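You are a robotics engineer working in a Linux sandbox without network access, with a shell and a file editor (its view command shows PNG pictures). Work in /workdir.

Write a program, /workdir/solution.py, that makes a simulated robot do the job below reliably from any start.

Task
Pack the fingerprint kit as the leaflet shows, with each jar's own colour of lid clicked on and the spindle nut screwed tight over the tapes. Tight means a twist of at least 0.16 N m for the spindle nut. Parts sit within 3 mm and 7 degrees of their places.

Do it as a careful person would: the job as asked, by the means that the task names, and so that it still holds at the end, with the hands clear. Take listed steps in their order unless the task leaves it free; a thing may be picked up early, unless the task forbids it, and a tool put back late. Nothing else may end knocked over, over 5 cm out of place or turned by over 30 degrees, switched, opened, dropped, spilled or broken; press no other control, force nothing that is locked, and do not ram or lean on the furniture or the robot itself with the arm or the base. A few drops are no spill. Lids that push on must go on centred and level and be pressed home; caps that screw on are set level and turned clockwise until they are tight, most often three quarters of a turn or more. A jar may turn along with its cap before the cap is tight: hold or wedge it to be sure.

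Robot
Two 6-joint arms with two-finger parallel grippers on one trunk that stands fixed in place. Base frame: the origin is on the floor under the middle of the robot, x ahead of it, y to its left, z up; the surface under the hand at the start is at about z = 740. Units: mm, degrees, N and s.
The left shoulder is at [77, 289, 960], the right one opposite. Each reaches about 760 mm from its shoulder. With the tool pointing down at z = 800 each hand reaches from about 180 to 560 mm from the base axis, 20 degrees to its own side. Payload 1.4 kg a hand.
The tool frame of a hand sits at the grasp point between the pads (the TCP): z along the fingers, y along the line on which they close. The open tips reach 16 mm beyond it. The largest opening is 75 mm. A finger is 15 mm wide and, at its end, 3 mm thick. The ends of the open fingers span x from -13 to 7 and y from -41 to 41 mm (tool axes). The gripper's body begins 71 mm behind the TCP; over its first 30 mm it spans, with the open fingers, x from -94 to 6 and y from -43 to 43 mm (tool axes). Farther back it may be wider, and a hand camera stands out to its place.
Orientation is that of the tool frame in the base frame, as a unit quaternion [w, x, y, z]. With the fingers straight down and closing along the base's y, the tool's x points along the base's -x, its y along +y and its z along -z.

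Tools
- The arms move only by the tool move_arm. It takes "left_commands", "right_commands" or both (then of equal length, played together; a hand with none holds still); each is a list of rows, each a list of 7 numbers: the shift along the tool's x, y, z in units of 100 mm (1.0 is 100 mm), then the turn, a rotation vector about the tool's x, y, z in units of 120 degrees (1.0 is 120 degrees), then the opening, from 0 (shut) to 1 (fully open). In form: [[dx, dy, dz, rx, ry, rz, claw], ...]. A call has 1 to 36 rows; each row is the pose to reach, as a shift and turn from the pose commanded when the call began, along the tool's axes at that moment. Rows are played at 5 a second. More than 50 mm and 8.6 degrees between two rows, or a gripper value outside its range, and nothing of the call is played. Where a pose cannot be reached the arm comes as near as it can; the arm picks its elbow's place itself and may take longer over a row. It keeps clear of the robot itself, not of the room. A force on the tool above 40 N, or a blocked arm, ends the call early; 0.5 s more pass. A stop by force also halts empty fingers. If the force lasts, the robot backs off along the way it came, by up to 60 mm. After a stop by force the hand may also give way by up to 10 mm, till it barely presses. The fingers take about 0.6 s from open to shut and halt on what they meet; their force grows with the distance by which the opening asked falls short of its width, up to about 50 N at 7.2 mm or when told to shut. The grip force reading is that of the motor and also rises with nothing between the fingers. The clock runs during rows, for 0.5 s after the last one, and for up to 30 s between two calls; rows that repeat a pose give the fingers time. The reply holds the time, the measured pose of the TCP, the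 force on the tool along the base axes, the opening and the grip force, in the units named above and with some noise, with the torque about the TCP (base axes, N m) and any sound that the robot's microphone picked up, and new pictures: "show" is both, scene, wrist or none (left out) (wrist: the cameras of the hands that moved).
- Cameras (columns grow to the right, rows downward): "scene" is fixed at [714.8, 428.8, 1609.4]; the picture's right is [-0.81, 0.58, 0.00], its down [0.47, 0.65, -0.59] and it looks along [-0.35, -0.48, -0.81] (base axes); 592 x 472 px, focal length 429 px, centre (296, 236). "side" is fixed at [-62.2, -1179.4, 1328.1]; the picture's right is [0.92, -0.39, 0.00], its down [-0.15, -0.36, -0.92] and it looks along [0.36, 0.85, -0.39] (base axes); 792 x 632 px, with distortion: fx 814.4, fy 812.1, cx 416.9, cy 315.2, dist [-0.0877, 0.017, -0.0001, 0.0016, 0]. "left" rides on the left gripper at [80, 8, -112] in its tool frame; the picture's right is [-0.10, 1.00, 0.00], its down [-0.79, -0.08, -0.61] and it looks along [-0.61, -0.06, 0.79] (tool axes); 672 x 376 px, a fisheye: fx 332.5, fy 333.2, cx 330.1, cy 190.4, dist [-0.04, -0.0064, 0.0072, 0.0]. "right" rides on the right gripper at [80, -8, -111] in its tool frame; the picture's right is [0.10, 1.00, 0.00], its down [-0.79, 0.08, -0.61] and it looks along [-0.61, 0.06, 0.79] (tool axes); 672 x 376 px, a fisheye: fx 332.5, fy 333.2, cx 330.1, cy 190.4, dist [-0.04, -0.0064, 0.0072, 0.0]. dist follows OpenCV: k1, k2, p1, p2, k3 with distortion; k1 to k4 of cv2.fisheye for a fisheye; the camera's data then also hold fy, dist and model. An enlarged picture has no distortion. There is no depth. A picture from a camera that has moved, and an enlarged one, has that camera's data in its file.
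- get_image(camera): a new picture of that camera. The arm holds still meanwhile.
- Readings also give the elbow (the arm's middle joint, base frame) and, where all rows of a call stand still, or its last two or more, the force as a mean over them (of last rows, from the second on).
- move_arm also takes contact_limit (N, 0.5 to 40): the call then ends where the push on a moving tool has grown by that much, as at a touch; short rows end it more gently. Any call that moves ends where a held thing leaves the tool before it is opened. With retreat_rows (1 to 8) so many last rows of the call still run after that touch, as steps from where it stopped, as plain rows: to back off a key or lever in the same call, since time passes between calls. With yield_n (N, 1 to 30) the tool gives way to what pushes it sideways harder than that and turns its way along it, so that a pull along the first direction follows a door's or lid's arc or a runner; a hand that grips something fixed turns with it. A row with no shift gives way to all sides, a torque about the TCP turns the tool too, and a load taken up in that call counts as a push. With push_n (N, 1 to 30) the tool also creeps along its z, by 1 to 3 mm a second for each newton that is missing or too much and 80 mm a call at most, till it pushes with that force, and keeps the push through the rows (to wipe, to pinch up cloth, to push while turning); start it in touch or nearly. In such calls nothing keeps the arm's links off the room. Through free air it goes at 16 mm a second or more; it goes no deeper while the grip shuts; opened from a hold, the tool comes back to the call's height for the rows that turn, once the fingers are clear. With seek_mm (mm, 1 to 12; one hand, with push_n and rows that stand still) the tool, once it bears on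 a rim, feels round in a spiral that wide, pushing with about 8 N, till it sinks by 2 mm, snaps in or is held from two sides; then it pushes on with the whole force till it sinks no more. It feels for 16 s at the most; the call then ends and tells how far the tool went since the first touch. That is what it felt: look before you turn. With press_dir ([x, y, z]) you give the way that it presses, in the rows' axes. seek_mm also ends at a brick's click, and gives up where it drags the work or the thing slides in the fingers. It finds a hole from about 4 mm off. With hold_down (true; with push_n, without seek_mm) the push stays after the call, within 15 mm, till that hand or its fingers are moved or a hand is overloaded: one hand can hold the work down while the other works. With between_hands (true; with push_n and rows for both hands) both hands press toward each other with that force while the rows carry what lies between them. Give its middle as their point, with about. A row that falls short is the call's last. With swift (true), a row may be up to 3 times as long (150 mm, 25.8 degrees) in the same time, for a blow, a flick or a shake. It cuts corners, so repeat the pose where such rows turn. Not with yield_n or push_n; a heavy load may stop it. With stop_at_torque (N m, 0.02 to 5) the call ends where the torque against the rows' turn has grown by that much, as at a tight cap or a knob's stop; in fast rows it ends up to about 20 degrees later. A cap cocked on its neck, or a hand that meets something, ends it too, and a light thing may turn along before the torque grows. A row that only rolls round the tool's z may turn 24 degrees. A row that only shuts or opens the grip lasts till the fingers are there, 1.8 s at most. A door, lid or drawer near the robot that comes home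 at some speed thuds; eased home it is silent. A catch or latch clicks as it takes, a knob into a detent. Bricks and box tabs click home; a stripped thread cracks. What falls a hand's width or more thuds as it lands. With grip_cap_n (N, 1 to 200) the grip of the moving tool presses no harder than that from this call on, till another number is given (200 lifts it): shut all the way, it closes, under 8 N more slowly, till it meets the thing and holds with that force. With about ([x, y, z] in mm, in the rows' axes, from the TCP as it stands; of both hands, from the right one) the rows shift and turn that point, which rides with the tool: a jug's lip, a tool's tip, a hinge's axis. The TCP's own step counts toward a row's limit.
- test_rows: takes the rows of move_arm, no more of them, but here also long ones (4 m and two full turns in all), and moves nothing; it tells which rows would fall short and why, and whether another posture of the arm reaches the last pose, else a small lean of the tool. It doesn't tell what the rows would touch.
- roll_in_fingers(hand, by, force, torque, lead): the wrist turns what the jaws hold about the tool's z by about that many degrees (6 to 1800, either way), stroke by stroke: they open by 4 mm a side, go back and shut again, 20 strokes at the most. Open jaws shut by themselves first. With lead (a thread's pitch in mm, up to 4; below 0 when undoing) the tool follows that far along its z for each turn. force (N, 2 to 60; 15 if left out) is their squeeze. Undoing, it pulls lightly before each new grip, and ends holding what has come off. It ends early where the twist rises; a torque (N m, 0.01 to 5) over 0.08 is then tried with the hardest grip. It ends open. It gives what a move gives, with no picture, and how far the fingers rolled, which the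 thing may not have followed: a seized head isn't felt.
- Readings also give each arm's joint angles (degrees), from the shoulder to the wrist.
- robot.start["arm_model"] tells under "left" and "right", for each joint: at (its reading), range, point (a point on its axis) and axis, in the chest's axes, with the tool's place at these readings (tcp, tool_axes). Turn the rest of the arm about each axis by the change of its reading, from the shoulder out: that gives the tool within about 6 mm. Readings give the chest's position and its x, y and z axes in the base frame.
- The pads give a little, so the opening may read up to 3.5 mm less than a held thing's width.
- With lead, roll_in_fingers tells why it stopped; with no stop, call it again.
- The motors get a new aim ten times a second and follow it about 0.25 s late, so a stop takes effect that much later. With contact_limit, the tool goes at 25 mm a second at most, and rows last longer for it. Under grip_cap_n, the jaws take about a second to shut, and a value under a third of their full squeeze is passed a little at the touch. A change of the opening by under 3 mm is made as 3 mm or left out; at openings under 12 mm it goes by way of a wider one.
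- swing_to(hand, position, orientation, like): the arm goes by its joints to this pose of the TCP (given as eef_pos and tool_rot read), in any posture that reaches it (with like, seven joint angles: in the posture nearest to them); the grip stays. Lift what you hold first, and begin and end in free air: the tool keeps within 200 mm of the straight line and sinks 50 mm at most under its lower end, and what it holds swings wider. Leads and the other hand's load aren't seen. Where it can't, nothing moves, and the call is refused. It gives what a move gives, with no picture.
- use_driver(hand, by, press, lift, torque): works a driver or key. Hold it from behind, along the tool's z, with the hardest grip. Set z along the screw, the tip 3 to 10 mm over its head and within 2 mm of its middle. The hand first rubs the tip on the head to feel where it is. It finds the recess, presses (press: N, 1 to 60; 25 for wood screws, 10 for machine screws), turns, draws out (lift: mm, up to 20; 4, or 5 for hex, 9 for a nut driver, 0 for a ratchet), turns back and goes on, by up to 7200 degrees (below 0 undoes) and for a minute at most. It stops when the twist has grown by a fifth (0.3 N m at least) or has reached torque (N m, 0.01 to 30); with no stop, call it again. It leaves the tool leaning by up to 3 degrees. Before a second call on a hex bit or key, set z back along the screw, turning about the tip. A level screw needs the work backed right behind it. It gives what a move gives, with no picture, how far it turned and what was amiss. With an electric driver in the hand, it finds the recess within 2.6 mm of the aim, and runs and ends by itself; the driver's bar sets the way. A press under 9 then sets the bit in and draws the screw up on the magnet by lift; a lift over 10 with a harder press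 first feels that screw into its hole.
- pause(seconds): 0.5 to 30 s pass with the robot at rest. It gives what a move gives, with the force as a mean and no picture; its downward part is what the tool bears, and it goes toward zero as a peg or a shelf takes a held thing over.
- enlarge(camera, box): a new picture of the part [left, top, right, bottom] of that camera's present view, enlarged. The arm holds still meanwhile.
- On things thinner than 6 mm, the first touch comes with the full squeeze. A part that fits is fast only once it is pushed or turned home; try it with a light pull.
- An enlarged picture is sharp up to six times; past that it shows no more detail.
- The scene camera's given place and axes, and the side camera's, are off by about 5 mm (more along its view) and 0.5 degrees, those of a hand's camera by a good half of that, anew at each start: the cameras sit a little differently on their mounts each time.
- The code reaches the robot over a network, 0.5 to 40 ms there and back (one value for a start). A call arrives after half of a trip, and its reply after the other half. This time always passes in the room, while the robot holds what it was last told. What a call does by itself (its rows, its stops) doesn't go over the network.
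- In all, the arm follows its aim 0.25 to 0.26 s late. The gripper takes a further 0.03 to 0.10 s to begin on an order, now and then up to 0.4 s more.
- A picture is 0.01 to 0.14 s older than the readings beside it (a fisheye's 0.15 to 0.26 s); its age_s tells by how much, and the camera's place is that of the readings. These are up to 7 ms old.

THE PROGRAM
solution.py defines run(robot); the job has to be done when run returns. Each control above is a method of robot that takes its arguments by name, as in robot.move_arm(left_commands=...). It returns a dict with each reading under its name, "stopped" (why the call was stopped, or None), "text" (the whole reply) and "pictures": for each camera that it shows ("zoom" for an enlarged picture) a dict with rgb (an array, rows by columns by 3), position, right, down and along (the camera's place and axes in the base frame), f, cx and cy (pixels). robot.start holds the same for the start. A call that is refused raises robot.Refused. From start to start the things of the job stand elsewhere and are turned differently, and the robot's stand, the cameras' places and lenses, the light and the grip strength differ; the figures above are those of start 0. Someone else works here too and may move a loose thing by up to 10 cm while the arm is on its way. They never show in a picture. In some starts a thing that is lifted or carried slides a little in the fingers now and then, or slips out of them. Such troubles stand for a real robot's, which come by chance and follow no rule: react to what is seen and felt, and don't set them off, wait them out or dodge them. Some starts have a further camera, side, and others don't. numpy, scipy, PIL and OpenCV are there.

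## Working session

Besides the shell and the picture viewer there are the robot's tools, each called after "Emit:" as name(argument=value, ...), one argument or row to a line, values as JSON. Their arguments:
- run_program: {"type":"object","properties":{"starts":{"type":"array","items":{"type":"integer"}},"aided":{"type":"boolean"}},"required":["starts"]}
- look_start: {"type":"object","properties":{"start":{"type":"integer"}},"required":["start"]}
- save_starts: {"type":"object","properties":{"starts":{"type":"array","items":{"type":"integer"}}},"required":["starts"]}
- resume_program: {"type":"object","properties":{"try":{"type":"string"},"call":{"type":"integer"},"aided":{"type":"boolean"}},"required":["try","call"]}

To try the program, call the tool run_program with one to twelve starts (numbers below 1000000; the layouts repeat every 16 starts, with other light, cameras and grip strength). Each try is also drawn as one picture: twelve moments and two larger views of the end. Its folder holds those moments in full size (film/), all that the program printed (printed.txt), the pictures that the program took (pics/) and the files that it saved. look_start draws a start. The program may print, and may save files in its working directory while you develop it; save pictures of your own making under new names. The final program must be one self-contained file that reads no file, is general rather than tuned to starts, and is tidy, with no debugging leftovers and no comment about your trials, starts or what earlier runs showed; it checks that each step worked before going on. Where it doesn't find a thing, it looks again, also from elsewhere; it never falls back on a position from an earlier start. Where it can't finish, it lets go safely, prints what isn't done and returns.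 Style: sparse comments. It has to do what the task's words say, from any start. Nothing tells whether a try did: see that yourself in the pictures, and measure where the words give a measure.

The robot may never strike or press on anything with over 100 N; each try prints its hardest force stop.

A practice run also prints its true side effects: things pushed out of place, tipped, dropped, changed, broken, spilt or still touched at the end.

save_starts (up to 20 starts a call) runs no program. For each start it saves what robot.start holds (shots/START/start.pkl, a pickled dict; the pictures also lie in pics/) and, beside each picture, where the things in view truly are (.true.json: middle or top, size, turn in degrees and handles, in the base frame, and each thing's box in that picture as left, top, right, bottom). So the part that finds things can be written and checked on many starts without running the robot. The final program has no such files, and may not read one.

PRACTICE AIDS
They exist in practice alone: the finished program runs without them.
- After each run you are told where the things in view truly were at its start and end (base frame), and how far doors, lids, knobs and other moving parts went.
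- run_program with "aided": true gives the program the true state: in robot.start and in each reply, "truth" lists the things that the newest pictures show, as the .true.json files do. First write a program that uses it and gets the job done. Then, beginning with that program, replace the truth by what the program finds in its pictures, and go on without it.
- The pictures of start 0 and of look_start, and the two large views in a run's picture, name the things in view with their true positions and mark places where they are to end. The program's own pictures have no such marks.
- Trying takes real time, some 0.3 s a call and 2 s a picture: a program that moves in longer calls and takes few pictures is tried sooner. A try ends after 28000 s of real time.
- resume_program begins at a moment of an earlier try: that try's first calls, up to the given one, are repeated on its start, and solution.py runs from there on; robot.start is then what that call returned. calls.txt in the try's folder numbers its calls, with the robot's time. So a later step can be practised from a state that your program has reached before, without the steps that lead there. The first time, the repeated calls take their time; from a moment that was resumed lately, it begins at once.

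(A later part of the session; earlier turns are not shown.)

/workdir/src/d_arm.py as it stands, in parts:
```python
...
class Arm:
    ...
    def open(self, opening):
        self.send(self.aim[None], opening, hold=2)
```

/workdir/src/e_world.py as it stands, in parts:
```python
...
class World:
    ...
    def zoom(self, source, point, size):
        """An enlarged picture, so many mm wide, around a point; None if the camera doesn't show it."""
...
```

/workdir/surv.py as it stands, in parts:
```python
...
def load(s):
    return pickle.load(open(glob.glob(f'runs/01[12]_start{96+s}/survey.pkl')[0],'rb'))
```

Emit:
run_program(
  starts=[237,238,239,240,241,242,243,244,245,246,247,248],
)

```text
start 237: the program ran to its end; ended at 1189 s after 703 calls; force stops 0; side effects: none; picture: runs/081_start237/film.png
truly, at the start (base frame, mm): kit caddy middle [529.0, 61.0, 788.0], turned -98.0 degrees; powder jar middle [453.0, 286.0, 763.0], turned -136.0 degrees; powder jar middle [367.0, 243.0, 763.0], turned -78.0 degrees; powder jar middle [372.0, 357.0, 763.0], turned 43.0 degrees; powder brush middle [560.0, 398.0, 813.0], turned -91.0 degrees; powder brush middle [558.0, 294.0, 813.0], turned -91.0 degrees; magnetic wand middle [559.0, 346.0, 797.0], turned -91.0 degrees; card pack middle [543.0, -245.0, 781.0], turned -89.0 degrees; card pack middle [544.0, -293.0, 781.0], turned -89.0 degrees; ink box middle [542.0, -197.0, 781.0], turned -89.0 degrees; ultraviolet torch middle [393.0, -382.0, 783.0], turned -175.0 degrees; brass loupe middle [388.0, -206.0, 762.0], turned 69.0 degrees; lifting tape roll middle [367.0, -85.0, 752.0], turned 120.0 degrees; lifting tape roll middle [343.0, -315.0, 752.0], turned 63.0 degrees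; jar lid middle [729.0, 478.0, 747.0], turned 79.0 degrees; jar lid middle [477.0, 446.0, 747.0], turned -119.0 degrees
truly, at the end (base frame, mm): kit caddy middle [529.0, 61.0, 788.0], turned -98.0 degrees; powder jar middle [507.0, 190.0, 775.0], turned 169.0 degrees; powder jar middle [498.0, 125.0, 775.0], turned -176.0 degrees; powder jar middle [490.0, 61.0, 775.0], turned -90.0 degrees; powder brush middle [584.0, 152.0, 819.0], turned -113.0 degrees; powder brush middle [590.0, 194.0, 819.0], turned 131.0 degrees; magnetic wand middle [578.0, 111.0, 803.0], turned -97.0 degrees; card pack middle [481.0, 1.0, 785.0], turned -98.0 degrees; card pack middle [476.0, -37.0, 785.0], turned 82.0 degrees; ink box middle [471.0, -74.0, 785.0], turned -98.0 degrees; ultraviolet torch middle [571.0, 60.0, 795.0], turned -130.0 degrees; brass loupe middle [563.0, 3.0, 774.0], turned 121.0 degrees; lifting tape roll middle [551.0, -69.0, 810.0], turned 87.0 degrees; lifting tape roll middle [552.0, -69.0, 786.0], turned 82.0 degrees; jar lid middle [507.0, 190.0, 796.0], turned 54.0 degrees; jar lid middle [498.0, 125.0, 796.0], turned -163.0 degrees
inner brush: the way there is blocked
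inner brush: the way there is blocked
The kit is packed.

start 238: the program ran to its end; ended at 1049 s after 577 calls; force stops 0; side effects: none; picture: runs/081_start238/film.png
truly, at the start (base frame, mm): kit caddy middle [407.0, -65.0, 788.0], turned -86.0 degrees; powder jar middle [583.0, 180.0, 763.0], turned 176.0 degrees; powder jar middle [268.0, -43.0, 763.0], turned -11.0 degrees; powder jar middle [293.0, 204.0, 763.0], turned 49.0 degrees; powder brush middle [495.0, 262.0, 813.0], turned -90.0 degrees; powder brush middle [495.0, 158.0, 813.0], turned -90.0 degrees; magnetic wand middle [495.0, 210.0, 797.0], turned -90.0 degrees; card pack middle [479.0, -401.0, 781.0], turned -81.0 degrees; card pack middle [487.0, -449.0, 781.0], turned -81.0 degrees; ink box middle [471.0, -354.0, 781.0], turned -81.0 degrees; ultraviolet torch middle [609.0, -363.0, 783.0], turned 35.0 degrees; brass loupe middle [542.0, -160.0, 762.0], turned -95.0 degrees; lifting tape roll middle [247.0, -282.0, 752.0], turned 86.0 degrees; lifting tape roll middle [302.0, -492.0, 752.0], turned -139.0 degrees; jar lid middle [436.0, 398.0, 747.0], turned 137.0 degrees; jar lid middle [661.0, 254.0, 747.0], turned -168.0 degrees
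truly, at the end (base frame, mm): kit caddy middle [407.0, -65.0, 788.0], turned -86.0 degrees; powder jar middle [357.0, 57.0, 775.0], turned 148.0 degrees; powder jar middle [363.0, -9.0, 775.0], turned -26.0 degrees; powder jar middle [367.0, -72.0, 775.0], turned -67.0 degrees; powder brush middle [442.0, 36.0, 819.0], turned 162.0 degrees; powder brush middle [438.0, 79.0, 819.0], turned -104.0 degrees; magnetic wand middle [445.0, -6.0, 803.0], turned -164.0 degrees; card pack middle [372.0, -134.0, 785.0], turned 94.0 degrees; card pack middle [374.0, -171.0, 785.0], turned 94.0 degrees; ink box middle [378.0, -209.0, 785.0], turned -86.0 degrees; ultraviolet torch middle [448.0, -57.0, 795.0], turned 76.0 degrees; brass loupe middle [453.0, -114.0, 774.0], turned -13.0 degrees; lifting tape roll middle [457.0, -187.0, 810.0], turned 96.0 degrees; lifting tape roll middle [457.0, -186.0, 786.0], turned -51.0 degrees; jar lid middle [357.0, 57.0, 796.0], turned 85.0 degrees; jar lid middle [363.0, -9.0, 796.0], turned 161.0 degrees
The kit is packed.

start 239: the program ran to its end; ended at 1148 s after 634 calls; force stops 0; side effects: none; picture: runs/081_start239/film.png
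truly, at the start (base frame, mm): kit caddy middle [385.0, -62.0, 788.0], turned -90.0 degrees; powder jar middle [355.0, 224.0, 763.0], turned -68.0 degrees; powder jar middle [220.0, 146.0, 763.0], turned 151.0 degrees; powder jar middle [659.0, 82.0, 763.0], turned 175.0 degrees; powder brush middle [437.0, 272.0, 813.0], turned -80.0 degrees; powder brush middle [455.0, 170.0, 813.0], turned -80.0 degrees; magnetic wand middle [446.0, 221.0, 797.0], turned -80.0 degrees; card pack middle [471.0, -424.0, 781.0], turned -64.0 degrees; card pack middle [491.0, -467.0, 781.0], turned -64.0 degrees; ink box middle [450.0, -381.0, 781.0], turned -64.0 degrees; ultraviolet torch middle [277.0, -361.0, 783.0], turned -78.0 degrees; brass loupe middle [323.0, -294.0, 762.0], turned -76.0 degrees; lifting tape roll middle [524.0, -214.0, 752.0], turned 65.0 degrees; lifting tape roll middle [242.0, -241.0, 752.0], turned -74.0 degrees; jar lid middle [554.0, 70.0, 747.0], turned 131.0 degrees; jar lid middle [229.0, 280.0, 747.0], turned -158.0 degrees
truly, at the end (base frame, mm): kit caddy middle [385.0, -62.0, 788.0], turned -90.0 degrees; powder jar middle [344.0, 64.0, 775.0], turned -38.0 degrees; powder jar middle [345.0, -2.0, 775.0], turned 139.0 degrees; powder jar middle [346.0, -67.0, 775.0], turned 146.0 degrees; powder brush middle [428.0, 77.0, 819.0], turned -48.0 degrees; powder brush middle [427.0, 37.0, 819.0], turned 180.0 degrees; magnetic wand middle [427.0, -6.0, 803.0], turned 148.0 degrees; card pack middle [346.0, -129.0, 785.0], turned 90.0 degrees; card pack middle [345.0, -167.0, 785.0], turned 90.0 degrees; ink box middle [345.0, -204.0, 785.0], turned 90.0 degrees; ultraviolet torch middle [427.0, -57.0, 795.0], turned -84.0 degrees; brass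 loupe middle [428.0, -116.0, 774.0], turned -81.0 degrees; lifting tape roll middle [424.0, -187.0, 786.0], turned 83.0 degrees; lifting tape roll middle [426.0, -186.0, 810.0], turned -139.0 degrees; jar lid middle [344.0, 64.0, 796.0], turned 5.0 degrees; jar lid middle [345.0, -2.0, 796.0], turned -146.0 degrees
The kit is packed.

start 240: the program ran to its end; ended at 1416 s after 767 calls; force stops 0; side effects: none; picture: runs/081_start240/film.png
truly, at the start (base frame, mm): kit caddy middle [383.0, -36.0, 788.0], turned 5.0 degrees; powder jar middle [244.0, 143.0, 763.0], turned -52.0 degrees; powder jar middle [378.0, 354.0, 763.0], turned -165.0 degrees; powder jar middle [554.0, 276.0, 763.0], turned 99.0 degrees; powder brush middle [454.0, 245.0, 813.0], turned -94.0 degrees; powder brush middle [447.0, 141.0, 813.0], turned -94.0 degrees; magnetic wand middle [451.0, 193.0, 797.0], turned -94.0 degrees; card pack middle [407.0, -379.0, 781.0], turned -120.0 degrees; card pack middle [383.0, -421.0, 781.0], turned -120.0 degrees; ink box middle [431.0, -337.0, 781.0], turned -120.0 degrees; ultraviolet torch middle [553.0, -347.0, 783.0], turned 137.0 degrees; brass loupe middle [547.0, -223.0, 762.0], turned -136.0 degrees; lifting tape roll middle [271.0, -316.0, 752.0], turned 0.0 degrees; lifting tape roll middle [232.0, -424.0, 752.0], turned -110.0 degrees; jar lid middle [370.0, 265.0, 747.0], turned 87.0 degrees; jar lid middle [360.0, 162.0, 747.0], turned -32.0 degrees
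truly, at the end (base frame, mm): kit caddy middle [383.0, -36.0, 788.0], turned 5.0 degrees; powder jar middle [262.0, -86.0, 775.0], turned -123.0 degrees; powder jar middle [326.0, -80.0, 775.0], turned -142.0 degrees; powder jar middle [391.0, -75.0, 775.0], turned 61.0 degrees; powder brush middle [282.0, -3.0, 819.0], turned -88.0 degrees; powder brush middle [239.0, -7.0, 819.0], turned -61.0 degrees; magnetic wand middle [323.0, 1.0, 803.0], turned -156.0 degrees; card pack middle [452.0, -69.0, 785.0], turned 5.0 degrees; card pack middle [490.0, -66.0, 785.0], turned -175.0 degrees; ink box middle [528.0, -63.0, 785.0], turned -175.0 degrees; ultraviolet torch middle [373.0, 5.0, 795.0], turned -73.0 degrees; brass loupe middle [431.0, 12.0, 774.0], turned 54.0 degrees; lifting tape roll middle [503.0, 16.0, 786.0], turned 114.0 degrees; lifting tape roll middle [503.0, 15.0, 810.0], turned 88.0 degrees; jar lid middle [262.0, -86.0, 796.0], turned -27.0 degrees; jar lid middle [326.0, -80.0, 796.0], turned -33.0 degrees
white cards: it has slipped out of the fingers
loupe: it has slipped out of the fingers
The kit is packed.

start 241: the program ran to its end; ended at 1004 s after 567 calls; force stops 0; side effects: none; picture: runs/081_start241/film.png
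truly, at the start (base frame, mm): kit caddy middle [486.0, 30.0, 788.0], turned -174.0 degrees; powder jar middle [376.0, 467.0, 763.0], turned 107.0 degrees; powder jar middle [467.0, 210.0, 763.0], turned 123.0 degrees; powder jar middle [324.0, 242.0, 763.0], turned -171.0 degrees; powder brush middle [546.0, 406.0, 813.0], turned -94.0 degrees; powder brush middle [539.0, 302.0, 813.0], turned -94.0 degrees; magnetic wand middle [542.0, 354.0, 797.0], turned -94.0 degrees; card pack middle [633.0, -242.0, 781.0], turned -86.0 degrees; card pack middle [636.0, -290.0, 781.0], turned -86.0 degrees; ink box middle [630.0, -194.0, 781.0], turned -86.0 degrees; ultraviolet torch middle [445.0, -322.0, 783.0], turned 72.0 degrees; brass loupe middle [473.0, -153.0, 762.0], turned -148.0 degrees; lifting tape roll middle [517.0, -280.0, 752.0], turned 11.0 degrees; lifting tape roll middle [295.0, -235.0, 752.0], turned 72.0 degrees; jar lid middle [700.0, 295.0, 747.0], turned 161.0 degrees; jar lid middle [405.0, 326.0, 747.0], turned 49.0 degrees
truly, at the end (base frame, mm): kit caddy middle [485.0, 30.0, 788.0], turned -174.0 degrees; powder jar middle [606.0, 83.0, 775.0], turned 46.0 degrees; powder jar middle [541.0, 75.0, 775.0], turned 11.0 degrees; powder jar middle [476.0, 70.0, 775.0], turned 87.0 degrees; powder brush middle [630.0, 2.0, 819.0], turned -132.0 degrees; powder brush middle [587.0, -1.0, 819.0], turned -126.0 degrees; magnetic wand middle [546.0, -6.0, 803.0], turned -132.0 degrees; card pack middle [415.0, 63.0, 785.0], turned 6.0 degrees; card pack middle [378.0, 58.0, 785.0], turned 6.0 degrees; ink box middle [340.0, 55.0, 785.0], turned 5.0 degrees; ultraviolet torch middle [495.0, -12.0, 795.0], turned -102.0 degrees; brass loupe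 middle [437.0, -18.0, 774.0], turned -166.0 degrees; lifting tape roll middle [365.0, -23.0, 810.0], turned -13.0 degrees; lifting tape roll middle [365.0, -23.0, 786.0], turned 47.0 degrees; jar lid middle [606.0, 83.0, 796.0], turned 120.0 degrees; jar lid middle [541.0, 75.0, 796.0], turned 14.0 degrees
The kit is packed.

start 242: the program ran to its end; ended at 999 s after 588 calls; force stops 0; side effects: none; picture: runs/081_start242/film.png
truly, at the start (base frame, mm): kit caddy middle [481.0, -86.0, 788.0], turned -87.0 degrees; powder jar middle [310.0, -34.0, 763.0], turned -91.0 degrees; powder jar middle [380.0, 157.0, 763.0], turned 69.0 degrees; powder jar middle [332.0, 50.0, 763.0], turned -22.0 degrees; powder brush middle [573.0, 254.0, 813.0], turned -109.0 degrees; powder brush middle [538.0, 156.0, 813.0], turned -109.0 degrees; magnetic wand middle [556.0, 205.0, 797.0], turned -109.0 degrees; card pack middle [551.0, -418.0, 781.0], turned -88.0 degrees; card pack middle [553.0, -466.0, 781.0], turned -88.0 degrees; ink box middle [550.0, -370.0, 781.0], turned -88.0 degrees; ultraviolet torch middle [547.0, -546.0, 783.0], turned -129.0 degrees; brass loupe middle [322.0, -279.0, 762.0], turned -85.0 degrees; lifting tape roll middle [661.0, -351.0, 752.0], turned 177.0 degrees; lifting tape roll middle [452.0, -401.0, 752.0], turned 12.0 degrees; jar lid middle [629.0, 52.0, 747.0], turned -69.0 degrees; jar lid middle [295.0, 241.0, 747.0], turned -149.0 degrees
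truly, at the end (base frame, mm): kit caddy middle [481.0, -86.0, 788.0], turned -87.0 degrees; powder jar middle [436.0, 36.0, 775.0], turned -142.0 degrees; powder jar middle [438.0, -28.0, 775.0], turned -47.0 degrees; powder jar middle [442.0, -92.0, 775.0], turned -31.0 degrees; powder brush middle [517.0, 14.0, 819.0], turned -110.0 degrees; powder brush middle [516.0, 56.0, 819.0], turned -123.0 degrees; magnetic wand middle [520.0, -28.0, 803.0], turned -86.0 degrees; card pack middle [445.0, -154.0, 785.0], turned -87.0 degrees; card pack middle [447.0, -192.0, 785.0], turned 93.0 degrees; ink box middle [450.0, -229.0, 785.0], turned -87.0 degrees; ultraviolet torch middle [523.0, -79.0, 795.0], turned -66.0 degrees; brass loupe middle [527.0, -136.0, 774.0], turned 8.0 degrees; lifting tape roll middle [529.0, -208.0, 786.0], turned -173.0 degrees; lifting tape roll middle [529.0, -208.0, 810.0], turned -8.0 degrees; jar lid middle [436.0, 36.0, 796.0], turned -78.0 degrees; jar lid middle [438.0, -28.0, 796.0], turned -158.0 degrees
The kit is packed.

start 243: the program ran to its end; ended at 1133 s after 602 calls; force stops 0; side effects: none; picture: runs/081_start243/film.png
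truly, at the start (base frame, mm): kit caddy middle [361.0, -87.0, 788.0], turned -88.0 degrees; powder jar middle [317.0, 145.0, 763.0], turned 95.0 degrees; powder jar middle [225.0, 144.0, 763.0], turned 168.0 degrees; powder jar middle [329.0, 274.0, 763.0], turned 127.0 degrees; powder brush middle [459.0, 253.0, 813.0], turned -91.0 degrees; powder brush middle [457.0, 149.0, 813.0], turned -91.0 degrees; magnetic wand middle [458.0, 201.0, 797.0], turned -91.0 degrees; card pack middle [348.0, -355.0, 781.0], turned -96.0 degrees; card pack middle [344.0, -403.0, 781.0], turned -96.0 degrees; ink box middle [353.0, -307.0, 781.0], turned -96.0 degrees; ultraviolet torch middle [470.0, -303.0, 783.0], turned -88.0 degrees; brass loupe middle [196.0, -23.0, 762.0], turned 154.0 degrees; lifting tape roll middle [522.0, -390.0, 752.0], turned -91.0 degrees; lifting tape roll middle [312.0, -502.0, 752.0], turned -42.0 degrees; jar lid middle [533.0, 164.0, 747.0], turned 110.0 degrees; jar lid middle [471.0, 365.0, 747.0], turned 15.0 degrees
truly, at the end (base frame, mm): kit caddy middle [361.0, -87.0, 788.0], turned -88.0 degrees; powder jar middle [317.0, 35.0, 775.0], turned 89.0 degrees; powder jar middle [318.0, -29.0, 775.0], turned 174.0 degrees; powder jar middle [321.0, -93.0, 775.0], turned 134.0 degrees; powder brush middle [400.0, 12.0, 819.0], turned 153.0 degrees; powder brush middle [398.0, 54.0, 819.0], turned -105.0 degrees; magnetic wand middle [401.0, -29.0, 803.0], turned 105.0 degrees; card pack middle [324.0, -155.0, 785.0], turned 93.0 degrees; card pack middle [326.0, -193.0, 785.0], turned 92.0 degrees; ink box middle [327.0, -231.0, 785.0], turned -88.0 degrees; ultraviolet torch middle [403.0, -80.0, 795.0], turned -68.0 degrees;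 brass loupe middle [405.0, -140.0, 774.0], turned -125.0 degrees; lifting tape roll middle [406.0, -211.0, 810.0], turned 19.0 degrees; lifting tape roll middle [407.0, -210.0, 786.0], turned 20.0 degrees; jar lid middle [317.0, 35.0, 796.0], turned -20.0 degrees; jar lid middle [318.0, -29.0, 796.0], turned -134.0 degrees
white lid: it is not where it was seen
The kit is packed.

start 244: the program ran to its end; ended at 1073 s after 579 calls; force stops 0; side effects: none; picture: runs/081_start244/film.png
truly, at the start (base frame, mm): kit caddy middle [445.0, -44.0, 788.0], turned 98.0 degrees; powder jar middle [249.0, -54.0, 763.0], turned -11.0 degrees; powder jar middle [338.0, 281.0, 763.0], turned -1.0 degrees; powder jar middle [375.0, 360.0, 763.0], turned 139.0 degrees; powder brush middle [488.0, 291.0, 813.0], turned -97.0 degrees; powder brush middle [474.0, 188.0, 813.0], turned -97.0 degrees; magnetic wand middle [481.0, 240.0, 797.0], turned -97.0 degrees; card pack middle [474.0, -322.0, 781.0], turned -79.0 degrees; card pack middle [483.0, -369.0, 781.0], turned -79.0 degrees; ink box middle [465.0, -274.0, 781.0], turned -79.0 degrees; ultraviolet torch middle [321.0, -390.0, 783.0], turned 47.0 degrees; brass loupe middle [257.0, -428.0, 762.0], turned -51.0 degrees; lifting tape roll middle [274.0, -233.0, 752.0], turned 83.0 degrees; lifting tape roll middle [440.0, -457.0, 752.0], turned -123.0 degrees; jar lid middle [281.0, 24.0, 747.0], turned 48.0 degrees; jar lid middle [622.0, 404.0, 747.0], turned 101.0 degrees
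truly, at the end (base frame, mm): kit caddy middle [445.0, -44.0, 788.0], turned 98.0 degrees; powder jar middle [502.0, -163.0, 775.0], turned 45.0 degrees; powder jar middle [493.0, -99.0, 775.0], turned -40.0 degrees; powder jar middle [485.0, -33.0, 775.0], turned -26.0 degrees; powder brush middle [422.0, -189.0, 819.0], turned -149.0 degrees; powder brush middle [416.0, -146.0, 819.0], turned -136.0 degrees; magnetic wand middle [411.0, -105.0, 803.0], turned -166.0 degrees; card pack middle [477.0, 26.0, 785.0], turned 98.0 degrees; card pack middle [472.0, 65.0, 785.0], turned 98.0 degrees; ink box middle [467.0, 103.0, 785.0], turned 98.0 degrees; ultraviolet torch middle [405.0, -55.0, 795.0], turned 156.0 degrees; brass loupe middle [396.0, 3.0, 774.0], turned 92.0 degrees; lifting tape roll middle [389.0, 73.0, 786.0], turned 79.0 degrees; lifting tape roll middle [390.0, 75.0, 810.0], turned -60.0 degrees; jar lid middle [502.0, -163.0, 796.0], turned -40.0 degrees; jar lid middle [493.0, -99.0, 796.0], turned 49.0 degrees
The kit is packed.

start 245: the program ran to its end; ended at 1180 s after 679 calls; force stops 0; side effects: none; picture: runs/081_start245/film.png
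truly, at the start (base frame, mm): kit caddy middle [553.0, 1.0, 788.0], turned 90.0 degrees; powder jar middle [371.0, 307.0, 763.0], turned -6.0 degrees; powder jar middle [336.0, 464.0, 763.0], turned 40.0 degrees; powder jar middle [699.0, 342.0, 763.0], turned 39.0 degrees; powder brush middle [507.0, 330.0, 813.0], turned -121.0 degrees; powder brush middle [453.0, 242.0, 813.0], turned -121.0 degrees; magnetic wand middle [480.0, 286.0, 797.0], turned -121.0 degrees; card pack middle [523.0, -340.0, 781.0], turned -83.0 degrees; card pack middle [529.0, -387.0, 781.0], turned -83.0 degrees; ink box middle [517.0, -292.0, 781.0], turned -83.0 degrees; ultraviolet torch middle [598.0, -213.0, 783.0], turned 41.0 degrees; brass loupe middle [388.0, -370.0, 762.0], turned -27.0 degrees; lifting tape roll middle [351.0, -44.0, 752.0], turned -6.0 degrees; lifting tape roll middle [417.0, -258.0, 752.0], turned 94.0 degrees; jar lid middle [610.0, 356.0, 747.0], turned -153.0 degrees; jar lid middle [308.0, 236.0, 747.0], turned 135.0 degrees
truly, at the end (base frame, mm): kit caddy middle [553.0, 1.0, 788.0], turned 90.0 degrees; powder jar middle [593.0, -124.0, 775.0], turned -38.0 degrees; powder jar middle [593.0, -58.0, 775.0], turned -21.0 degrees; powder jar middle [593.0, 6.0, 775.0], turned 9.0 degrees; powder brush middle [511.0, -97.0, 819.0], turned -162.0 degrees; powder brush middle [511.0, -138.0, 819.0], turned -150.0 degrees; magnetic wand middle [510.0, -54.0, 803.0], turned -162.0 degrees; card pack middle [593.0, 67.0, 785.0], turned -89.0 degrees; card pack middle [594.0, 106.0, 785.0], turned -90.0 degrees; ink box middle [593.0, 144.0, 785.0], turned 90.0 degrees; ultraviolet torch middle [511.0, -4.0, 795.0], turned 58.0 degrees; brass loupe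 middle [511.0, 54.0, 774.0], turned 63.0 degrees; lifting tape roll middle [513.0, 127.0, 810.0], turned 18.0 degrees; lifting tape roll middle [514.0, 127.0, 786.0], turned 123.0 degrees; jar lid middle [593.0, -124.0, 796.0], turned -166.0 degrees; jar lid middle [593.0, -58.0, 796.0], turned 87.0 degrees
The kit is packed.

start 246: the program ran to its end; ended at 1109 s after 585 calls; force stops 0; side effects: none; picture: runs/081_start246/film.png
truly, at the start (base frame, mm): kit caddy middle [379.0, -19.0, 788.0], turned -86.0 degrees; powder jar middle [192.0, 162.0, 763.0], turned 1.0 degrees; powder jar middle [284.0, 269.0, 763.0], turned 175.0 degrees; powder jar middle [394.0, 439.0, 763.0], turned 25.0 degrees; powder brush middle [376.0, 334.0, 813.0], turned -94.0 degrees; powder brush middle [369.0, 230.0, 813.0], turned -94.0 degrees; magnetic wand middle [372.0, 282.0, 797.0], turned -94.0 degrees; card pack middle [467.0, -299.0, 781.0], turned -120.0 degrees; card pack middle [443.0, -341.0, 781.0], turned -120.0 degrees; ink box middle [492.0, -258.0, 781.0], turned -120.0 degrees; ultraviolet torch middle [306.0, -456.0, 783.0], turned 93.0 degrees; brass loupe middle [524.0, -111.0, 762.0], turned 70.0 degrees; lifting tape roll middle [229.0, -155.0, 752.0], turned -93.0 degrees; lifting tape roll middle [203.0, -259.0, 752.0], turned 31.0 degrees; jar lid middle [204.0, 299.0, 747.0], turned 15.0 degrees; jar lid middle [534.0, 183.0, 747.0], turned -10.0 degrees
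truly, at the end (base frame, mm): kit caddy middle [379.0, -19.0, 788.0], turned -86.0 degrees; powder jar middle [329.0, 103.0, 775.0], turned -25.0 degrees; powder jar middle [334.0, 38.0, 775.0], turned 25.0 degrees; powder jar middle [340.0, -26.0, 775.0], turned -110.0 degrees; powder brush middle [411.0, 124.0, 819.0], turned -122.0 degrees; powder brush middle [415.0, 81.0, 819.0], turned -176.0 degrees; magnetic wand middle [418.0, 40.0, 803.0], turned 172.0 degrees; card pack middle [345.0, -88.0, 785.0], turned -86.0 degrees; card pack middle [347.0, -126.0, 785.0], turned -86.0 degrees; ink box middle [351.0, -164.0, 785.0], turned -86.0 degrees; ultraviolet torch middle [421.0, -10.0, 795.0], turned 91.0 degrees; brass loupe middle [426.0, -69.0, 774.0], turned 139.0 degrees; lifting tape roll middle [429.0, -141.0, 810.0], turned -51.0 degrees; lifting tape roll middle [429.0, -140.0, 786.0], turned 17.0 degrees; jar lid middle [329.0, 103.0, 796.0], turned -28.0 degrees; jar lid middle [334.0, 38.0, 796.0], turned 53.0 degrees
white jar: it is not where it was seen
The kit is packed.

start 247: the program ran to its end; ended at 1069 s after 628 calls; force stops 0; side effects: none; picture: runs/081_start247/film.png
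truly, at the start (base frame, mm): kit caddy middle [375.0, -84.0, 788.0], turned 97.0 degrees; powder jar middle [631.0, 214.0, 763.0], turned 151.0 degrees; powder jar middle [571.0, 30.0, 763.0], turned 86.0 degrees; powder jar middle [357.0, 137.0, 763.0], turned 109.0 degrees; powder brush middle [446.0, 255.0, 813.0], turned -87.0 degrees; powder brush middle [452.0, 151.0, 813.0], turned -87.0 degrees; magnetic wand middle [449.0, 203.0, 797.0], turned -87.0 degrees; card pack middle [487.0, -380.0, 781.0], turned -110.0 degrees; card pack middle [471.0, -425.0, 781.0], turned -110.0 degrees; ink box middle [503.0, -334.0, 781.0], turned -110.0 degrees; ultraviolet torch middle [608.0, -523.0, 783.0], turned 38.0 degrees; brass loupe middle [430.0, -515.0, 762.0], turned 173.0 degrees; lifting tape roll middle [353.0, -359.0, 752.0], turned -94.0 degrees; lifting tape roll middle [255.0, -321.0, 752.0], turned 133.0 degrees; jar lid middle [252.0, 152.0, 747.0], turned -136.0 degrees; jar lid middle [312.0, 370.0, 747.0], turned 52.0 degrees
truly, at the end (base frame, mm): kit caddy middle [375.0, -84.0, 788.0], turned 97.0 degrees; powder jar middle [429.0, -204.0, 775.0], turned 120.0 degrees; powder jar middle [422.0, -140.0, 775.0], turned 63.0 degrees; powder jar middle [415.0, -75.0, 775.0], turned -5.0 degrees; powder brush middle [351.0, -229.0, 819.0], turned -142.0 degrees; powder brush middle [345.0, -187.0, 819.0], turned -131.0 degrees; magnetic wand middle [339.0, -144.0, 803.0], turned -143.0 degrees; card pack middle [406.0, -14.0, 785.0], turned -83.0 degrees; card pack middle [403.0, 23.0, 785.0], turned -83.0 degrees; ink box middle [397.0, 61.0, 785.0], turned -83.0 degrees; ultraviolet torch middle [333.0, -95.0, 795.0], turned 98.0 degrees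; brass loupe middle [327.0, -36.0, 774.0], turned -71.0 degrees; lifting tape roll middle [321.0, 36.0, 786.0], turned 21.0 degrees; lifting tape roll middle [321.0, 34.0, 810.0], turned -167.0 degrees; jar lid middle [429.0, -204.0, 796.0], turned -100.0 degrees; jar lid middle [422.0, -140.0, 796.0], turned -32.0 degrees
The kit is packed.

start 248: the program ran to its end; ended at 1052 s after 540 calls; force stops 0; side effects: none; picture: runs/081_start248/film.png
truly, at the start (base frame, mm): kit caddy middle [321.0, -46.0, 788.0], turned 112.0 degrees; powder jar middle [360.0, 482.0, 763.0], turned -57.0 degrees; powder jar middle [543.0, 358.0, 763.0], turned 111.0 degrees; powder jar middle [222.0, 236.0, 763.0], turned -94.0 degrees; powder brush middle [435.0, 314.0, 813.0], turned -109.0 degrees; powder brush middle [402.0, 215.0, 813.0], turned -109.0 degrees; magnetic wand middle [419.0, 264.0, 797.0], turned -109.0 degrees; card pack middle [501.0, -338.0, 781.0], turned -84.0 degrees; card pack middle [506.0, -386.0, 781.0], turned -84.0 degrees; ink box middle [496.0, -291.0, 781.0], turned -84.0 degrees; ultraviolet torch middle [404.0, -438.0, 783.0], turned -130.0 degrees; brass loupe middle [194.0, -323.0, 762.0], turned -170.0 degrees; lifting tape roll middle [525.0, -62.0, 752.0], turned -171.0 degrees; lifting tape roll middle [291.0, -375.0, 752.0], turned -163.0 degrees; jar lid middle [571.0, 187.0, 747.0], turned -119.0 degrees; jar lid middle [237.0, 309.0, 747.0], turned 154.0 degrees
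truly, at the end (base frame, mm): kit caddy middle [321.0, -46.0, 788.0], turned 112.0 degrees; powder jar middle [404.0, -146.0, 775.0], turned 97.0 degrees; powder jar middle [380.0, -86.0, 775.0], turned 61.0 degrees; powder jar middle [356.0, -27.0, 775.0], turned -167.0 degrees; powder brush middle [318.0, -152.0, 819.0], turned 124.0 degrees; powder brush middle [334.0, -191.0, 819.0], turned 147.0 degrees; magnetic wand middle [303.0, -113.0, 803.0], turned -65.0 degrees; card pack middle [334.0, 31.0, 785.0], turned 112.0 degrees; card pack middle [320.0, 66.0, 785.0], turned 112.0 degrees; ink box middle [305.0, 101.0, 785.0], turned 111.0 degrees; ultraviolet torch middle [283.0, -66.0, 795.0], turned -78.0 degrees; brass loupe middle [262.0, -13.0, 774.0], turned -160.0 degrees; lifting tape roll middle [237.0, 57.0, 810.0], turned -12.0 degrees; lifting tape roll middle [238.0, 55.0, 786.0], turned -111.0 degrees; jar lid middle [404.0, -146.0, 796.0], turned -157.0 degrees; jar lid middle [380.0, -86.0, 796.0], turned -64.0 degrees
The kit is packed.
```

```bash
cd /workdir; cmp solution.py old/final_081.py && echo same; ls runs/081_start237 runs/081_start237/film; tail -5 runs/081_start237/calls.txt; grep -n "WOOD" solution.py
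```

```text
same
runs/081_start237:
calls.txt
film
film.png
pics
printed.txt
solution.py

runs/081_start237/film:
00_0s.png
01_47s.png
02_87s.png
03_138s.png
04_201s.png
05_287s.png
06_406s.png
07_561s.png
08_795s.png
09_935s.png
10_1086s.png
11_1189s.png
699 1186.5 s enlarge
700 1187.2 s enlarge
701 1187.5 s enlarge
702 1188.5 s swing_to
703 1189.3 s swing_to
553:WOOD, GLARE, GREEN, BLACK, WHITE, RED, ORANGE, BLUE, PURPLE, YELLOW, BRASS, HIDDEN = range(12)
```

View /workdir/runs/081_start240/film.png

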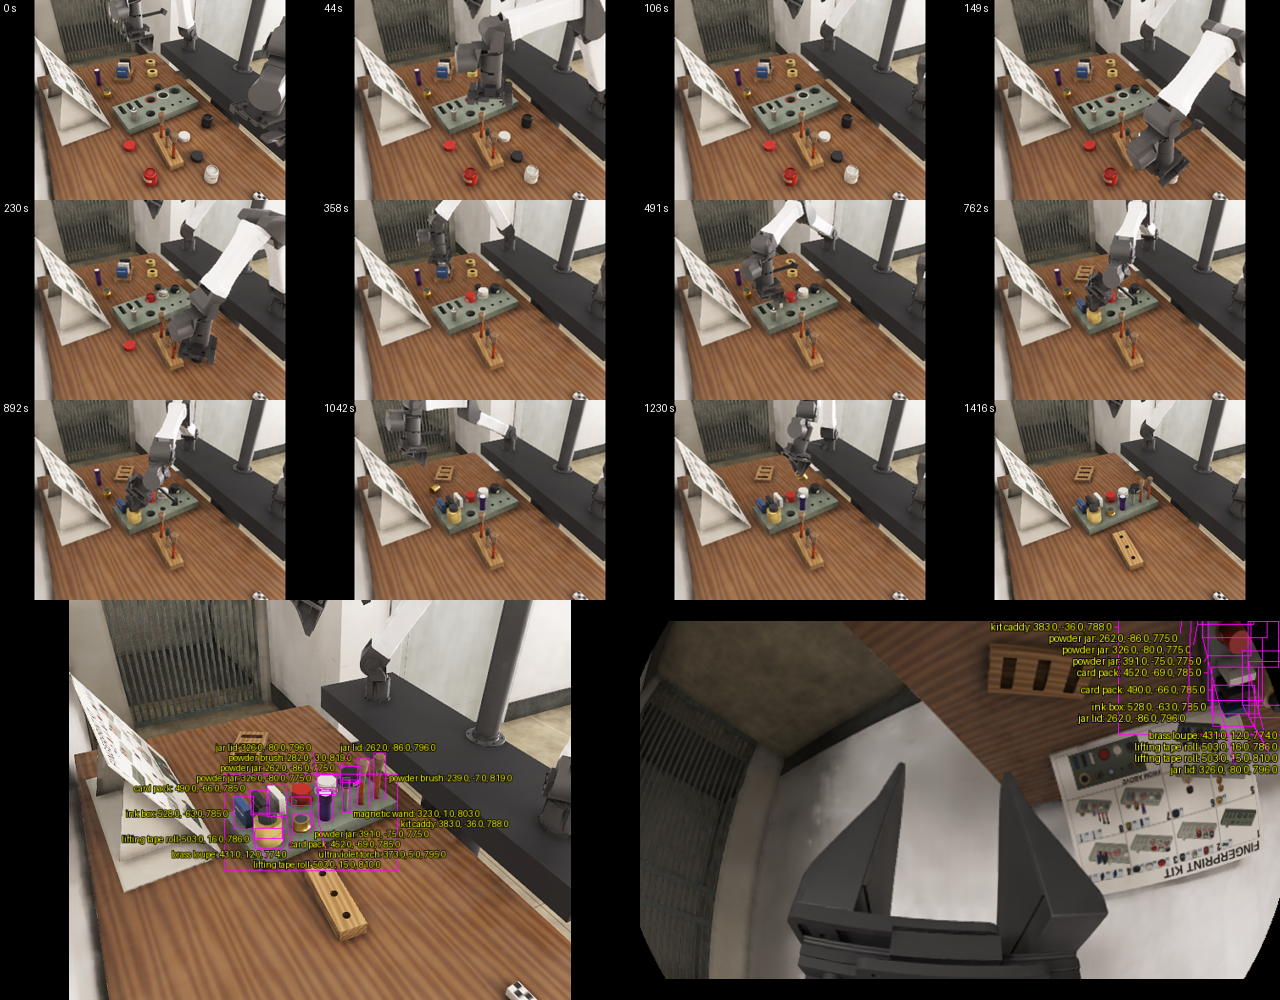

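```bash
cd /workdir && cat > v081.py <<'E'
import numpy as np
# caddy x,y,yaw | 3 jars | 2 brushes | wand | 2 cards | ink | torch | loupe | 2 tapes | 2 lids
D={237:"529 61 -98 507 190 498 125 490 61 584 152 590 194 578 111 481 1 476 -37 471 -74 571 60 563 3 551 -69 552 -69 507 190 498 125",
238:"407 -65 -86 357 57 363 -9 367 -72 442 36 438 79 445 -6 372 -134 374 -171 378 -209 448 -57 453 -114 457 -187 457 -186 357 57 363 -9",
239:"385 -62 -90 344 64 345 -2 346 -67 428 77 427 37 427 -6 346 -129 345 -167 345 -204 427 -57 428 -116 424 -187 426 -186 344 64 345 -2",
240:"383 -36 5 262 -86 326 -80 391 -75 282 -3 239 -7 323 1 452 -69 490 -66 528 -63 373 5 431 12 503 16 503 15 262 -86 326 -80",
241:"485 30 -174 606 83 541 75 476 70 630 2 587 -1 546 -6 415 63 378 58 340 55 495 -12 437 -18 365 -23 365 -23 606 83 541 75",
242:"481 -86 -87 436 36 438 -28 442 -92 517 14 516 56 520 -28 445 -154 447 -192 450 -229 523 -79 527 -136 529 -208 529 -208 436 36 438 -28",
243:"361 -87 -88 317 35 318 -29 321 -93 400 12 398 54 401 -29 324 -155 326 -193 327 -231 403 -80 405 -140 406 -211 407 -210 317 35 318 -29",
244:"445 -44 98 502 -163 493 -99 485 -33 422 -189 416 -146 411 -105 477 26 472 65 467 103 405 -55 396 3 389 73 390 75 502 -163 493 -99",
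245:"553 1 90 593 -124 593 -58 593 6 511 -97 511 -138 510 -54 593 67 594 106 593 144 511 -4 511 54 513 127 514 127 593 -124 593 -58",
246:"379 -19 -86 329 103 334 38 340 -26 411 124 415 81 418 40 345 -88 347 -126 351 -164 421 -10 426 -69 429 -141 429 -140 329 103 334 38",
247:"375 -84 97 429 -204 422 -140 415 -75 351 -229 345 -187 339 -144 406 -14 403 23 397 61 333 -95 327 -36 321 36 321 34 429 -204 422 -140",
248:"321 -46 112 404 -146 380 -86 356 -27 318 -152 334 -191 303 -113 334 31 320 66 305 101 283 -66 262 -13 237 57 238 55 404 -146 380 -86"}
names='jar jar jar brush brush wand card card ink torch loupe tape tape lid lid'.split()
S=dict(jar=[(-125,-40),(-60,-40),(5,-40)],lid=[(-125,-40),(-60,-40)],brush=[(-140,42),(-98,42)],wand=[(-56,42)],card=[(66,-40),(104,-40)],ink=[(142,-40)],torch=[(-5,42)],loupe=[(53,42)],tape=[(125,40)])
for s,t in D.items():
    v=np.array(t.split(),float);a=np.radians(v[2]);R=np.array([[np.cos(a),-np.sin(a)],[np.sin(a),np.cos(a)]])
    p=(v[3:].reshape(-1,2)-v[:2])@R
    e=[np.linalg.norm(np.array(S[n])-q,axis=1).min() for n,q in zip(names,p)]
    print(s,'worst %.1f'%max(e),names[int(np.argmax(e))],'mean %.1f'%np.mean(e))
E
python3 v081.py; cat pc.py; ls runs/081_start237/pics | tail -12
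```

```text
237 worst 1.4 jar mean 0.7
238 worst 1.8 brush mean 1.0
239 worst 1.4 brush mean 0.8
240 worst 1.9 loupe mean 1.0
241 worst 1.6 brush mean 0.8
242 worst 1.8 ink mean 1.0
243 worst 1.7 tape mean 1.0
244 worst 2.3 ink mean 1.3
245 worst 1.4 wand mean 0.6
246 worst 2.1 ink mean 1.2
247 worst 1.5 tape mean 1.1
248 worst 2.1 tape mean 0.9
import sys,glob,cv2,numpy as np
# pc.py RUN_startS list t0 t1 | pc.py RUN_startS cols call...
def table(run):
    calls=[l.split() for l in open(f'runs/{run}/calls.txt')]
    names=[f for f in sorted(glob.glob(f'runs/{run}/pics/*.png'),key=lambda f:int(f.split('/')[-1].split('_')[0])) if '/000_' not in f]
    it=iter(names)
    return [(int(c[0]),float(c[1]),' '.join(c[3:]),next(it,None) if c[3] in('enlarge','get_image') else None) for c in calls]
if __name__=='__main__':
    T=table(sys.argv[1])
    if sys.argv[2]=='list':
        print(' | '.join('%d %.0f %s'%(n,t,f.split('/')[-1][:-4] if f else k[:40]) for n,t,k,f in T if float(sys.argv[3])<=t<=float(sys.argv[4])))
    else:
        cols=int(sys.argv[2]);ims=[];by={r[0]:r for r in T}
        for a in sys.argv[3:]:
            n,t,k,f=by[int(a)];im=cv2.imread(f)
            im=(255*(im/255)**0.75).astype(np.uint8)
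            if im.shape[1]==672: im=cv2.resize(im,None,fx=1.5,fy=1.5,interpolation=cv2.INTER_CUBIC)[:470,180:830]
            else: im=cv2.resize(im,None,fx=470/im.shape[0],fy=470/im.shape[0],interpolation=cv2.INTER_AREA);im=np.pad(im,((0,0),(0,max(0,650-im.shape[1])),(0,0)))[:470,:650]
            im=im.copy();cv2.putText(im,'%d t=%.0f'%(n,t),(5,20),0,0.7,(0,255,255),2);ims.append(im)
        while len(ims)%cols: ims.append(0*ims[0])
        cv2.imwrite('v/m.png',np.vstack([np.hstack(ims[i:i+cols]) for i in range(0,len(ims),cols)]))
749_zoom.json
749_zoom.png
750_zoom.json
750_zoom.png
751_zoom.json
751_zoom.png
752_zoom.json
752_zoom.png
753_zoom.json
753_zoom.png
754_zoom.json
754_zoom.png
```

```bash
cd /workdir && cat runs/081_start237/pics/754_zoom.json | head -c 600; echo; python3 - <<'E'
import glob,json,cv2,numpy as np
from v081 import D
ims=[]
for s,t in D.items():
    v=np.array(t.split(),float);a=np.radians(v[2]);R=np.array([[np.cos(a),-np.sin(a)],[np.sin(a),np.cos(a)]])
    P=np.r_[v[:2]+R@[55,0],810]
    best=None
    fs=sorted(glob.glob(f'runs/081_start{s}/pics/*zoom.json'),key=lambda f:int(f.split('/')[-1].split('_')[0]))
    side=bool(glob.glob(f'runs/081_start{s}/pics/*side.png'))
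    for f in fs[-(16 if side else 8):]:
        j=json.load(open(f)); j=j.get('camera',j) if isinstance(j.get('camera'),dict) else j
        pos=np.array(j['position']);al=np.array(j['along'])
        if pos[2]<1450 and side: continue
        d=(P-pos)/np.linalg.norm(P-pos);e=1-d@al
        if best is None or e<best[0]:best=e,f
    im=cv2.imread(best[1][:-5]+'.png');im=(255*(im/255)**0.75).astype(np.uint8);im=cv2.resize(im,(500,400),interpolation=cv2.INTER_AREA)
    cv2.putText(im,str(s),(5,25),0,0.8,(0,255,255),2);ims.append(im)
cv2.imwrite('v/end081.png',np.vstack([np.hstack(ims[i:i+4]) for i in range(0,12,4)]))
E
```

```text
{"position": [150.5, 809.6, 1556.8], "right": [-0.8486, -0.5291, 0.0], "down": [-0.3535, 0.5669, -0.7441], "along": [0.3937, -0.6314, -0.6681], "f": 3227.7, "cx": 386.5, "cy": 217.6, "age_s": 0.076}
237 worst 1.4 jar mean 0.7
238 worst 1.8 brush mean 1.0
239 worst 1.4 brush mean 0.8
240 worst 1.9 loupe mean 1.0
241 worst 1.6 brush mean 0.8
242 worst 1.8 ink mean 1.0
243 worst 1.7 tape mean 1.0
244 worst 2.3 ink mean 1.3
245 worst 1.4 wand mean 0.6
246 worst 2.1 ink mean 1.2
247 worst 1.5 tape mean 1.1
248 worst 2.1 tape mean 0.9Traceback (most recent call last):
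  File "<stdin>", line 16, in <module>
TypeError: 'NoneType' object is not subscriptable
```

```bash
cd /workdir && python3 - <<'E' | tail -3
import glob,json,cv2,numpy as np
from v081 import D
ims=[]
for s,t in D.items():
    v=np.array(t.split(),float);a=np.radians(v[2]);R=np.array([[np.cos(a),-np.sin(a)],[np.sin(a),np.cos(a)]])
    P=np.r_[v[:2]+R@[65,0],810]
    best=None
    fs=sorted(glob.glob(f'runs/081_start{s}/pics/*zoom.json'),key=lambda f:int(f.split('/')[-1].split('_')[0]))
    side=bool(glob.glob(f'runs/081_start{s}/pics/*side.png'))
    for f in fs[-(16 if side else 8):]:
        j=json.load(open(f))
        pos=np.array(j['position']);al=np.array(j['along'])
        e=np.linalg.norm(np.cross(P-pos,al))
        if best is None or e<best[0]:best=e,f
    im=cv2.imread(best[1][:-5]+'.png');im=(255*(im/255)**0.75).astype(np.uint8)
    k=min(500/im.shape[1],400/im.shape[0]);im=cv2.resize(im,None,fx=k,fy=k,interpolation=cv2.INTER_AREA);im=np.pad(im,((0,400-im.shape[0]),(0,500-im.shape[1]),(0,0)))
    cv2.putText(im,str(s),(5,25),0,0.8,(0,255,255),2);ims.append(im)
cv2.imwrite('v/end081.png',np.vstack([np.hstack(ims[i:i+4]) for i in range(0,12,4)]))
E
```

```text
246 worst 2.1 ink mean 1.2
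247 worst 1.5 tape mean 1.1
248 worst 2.1 tape mean 0.9
```

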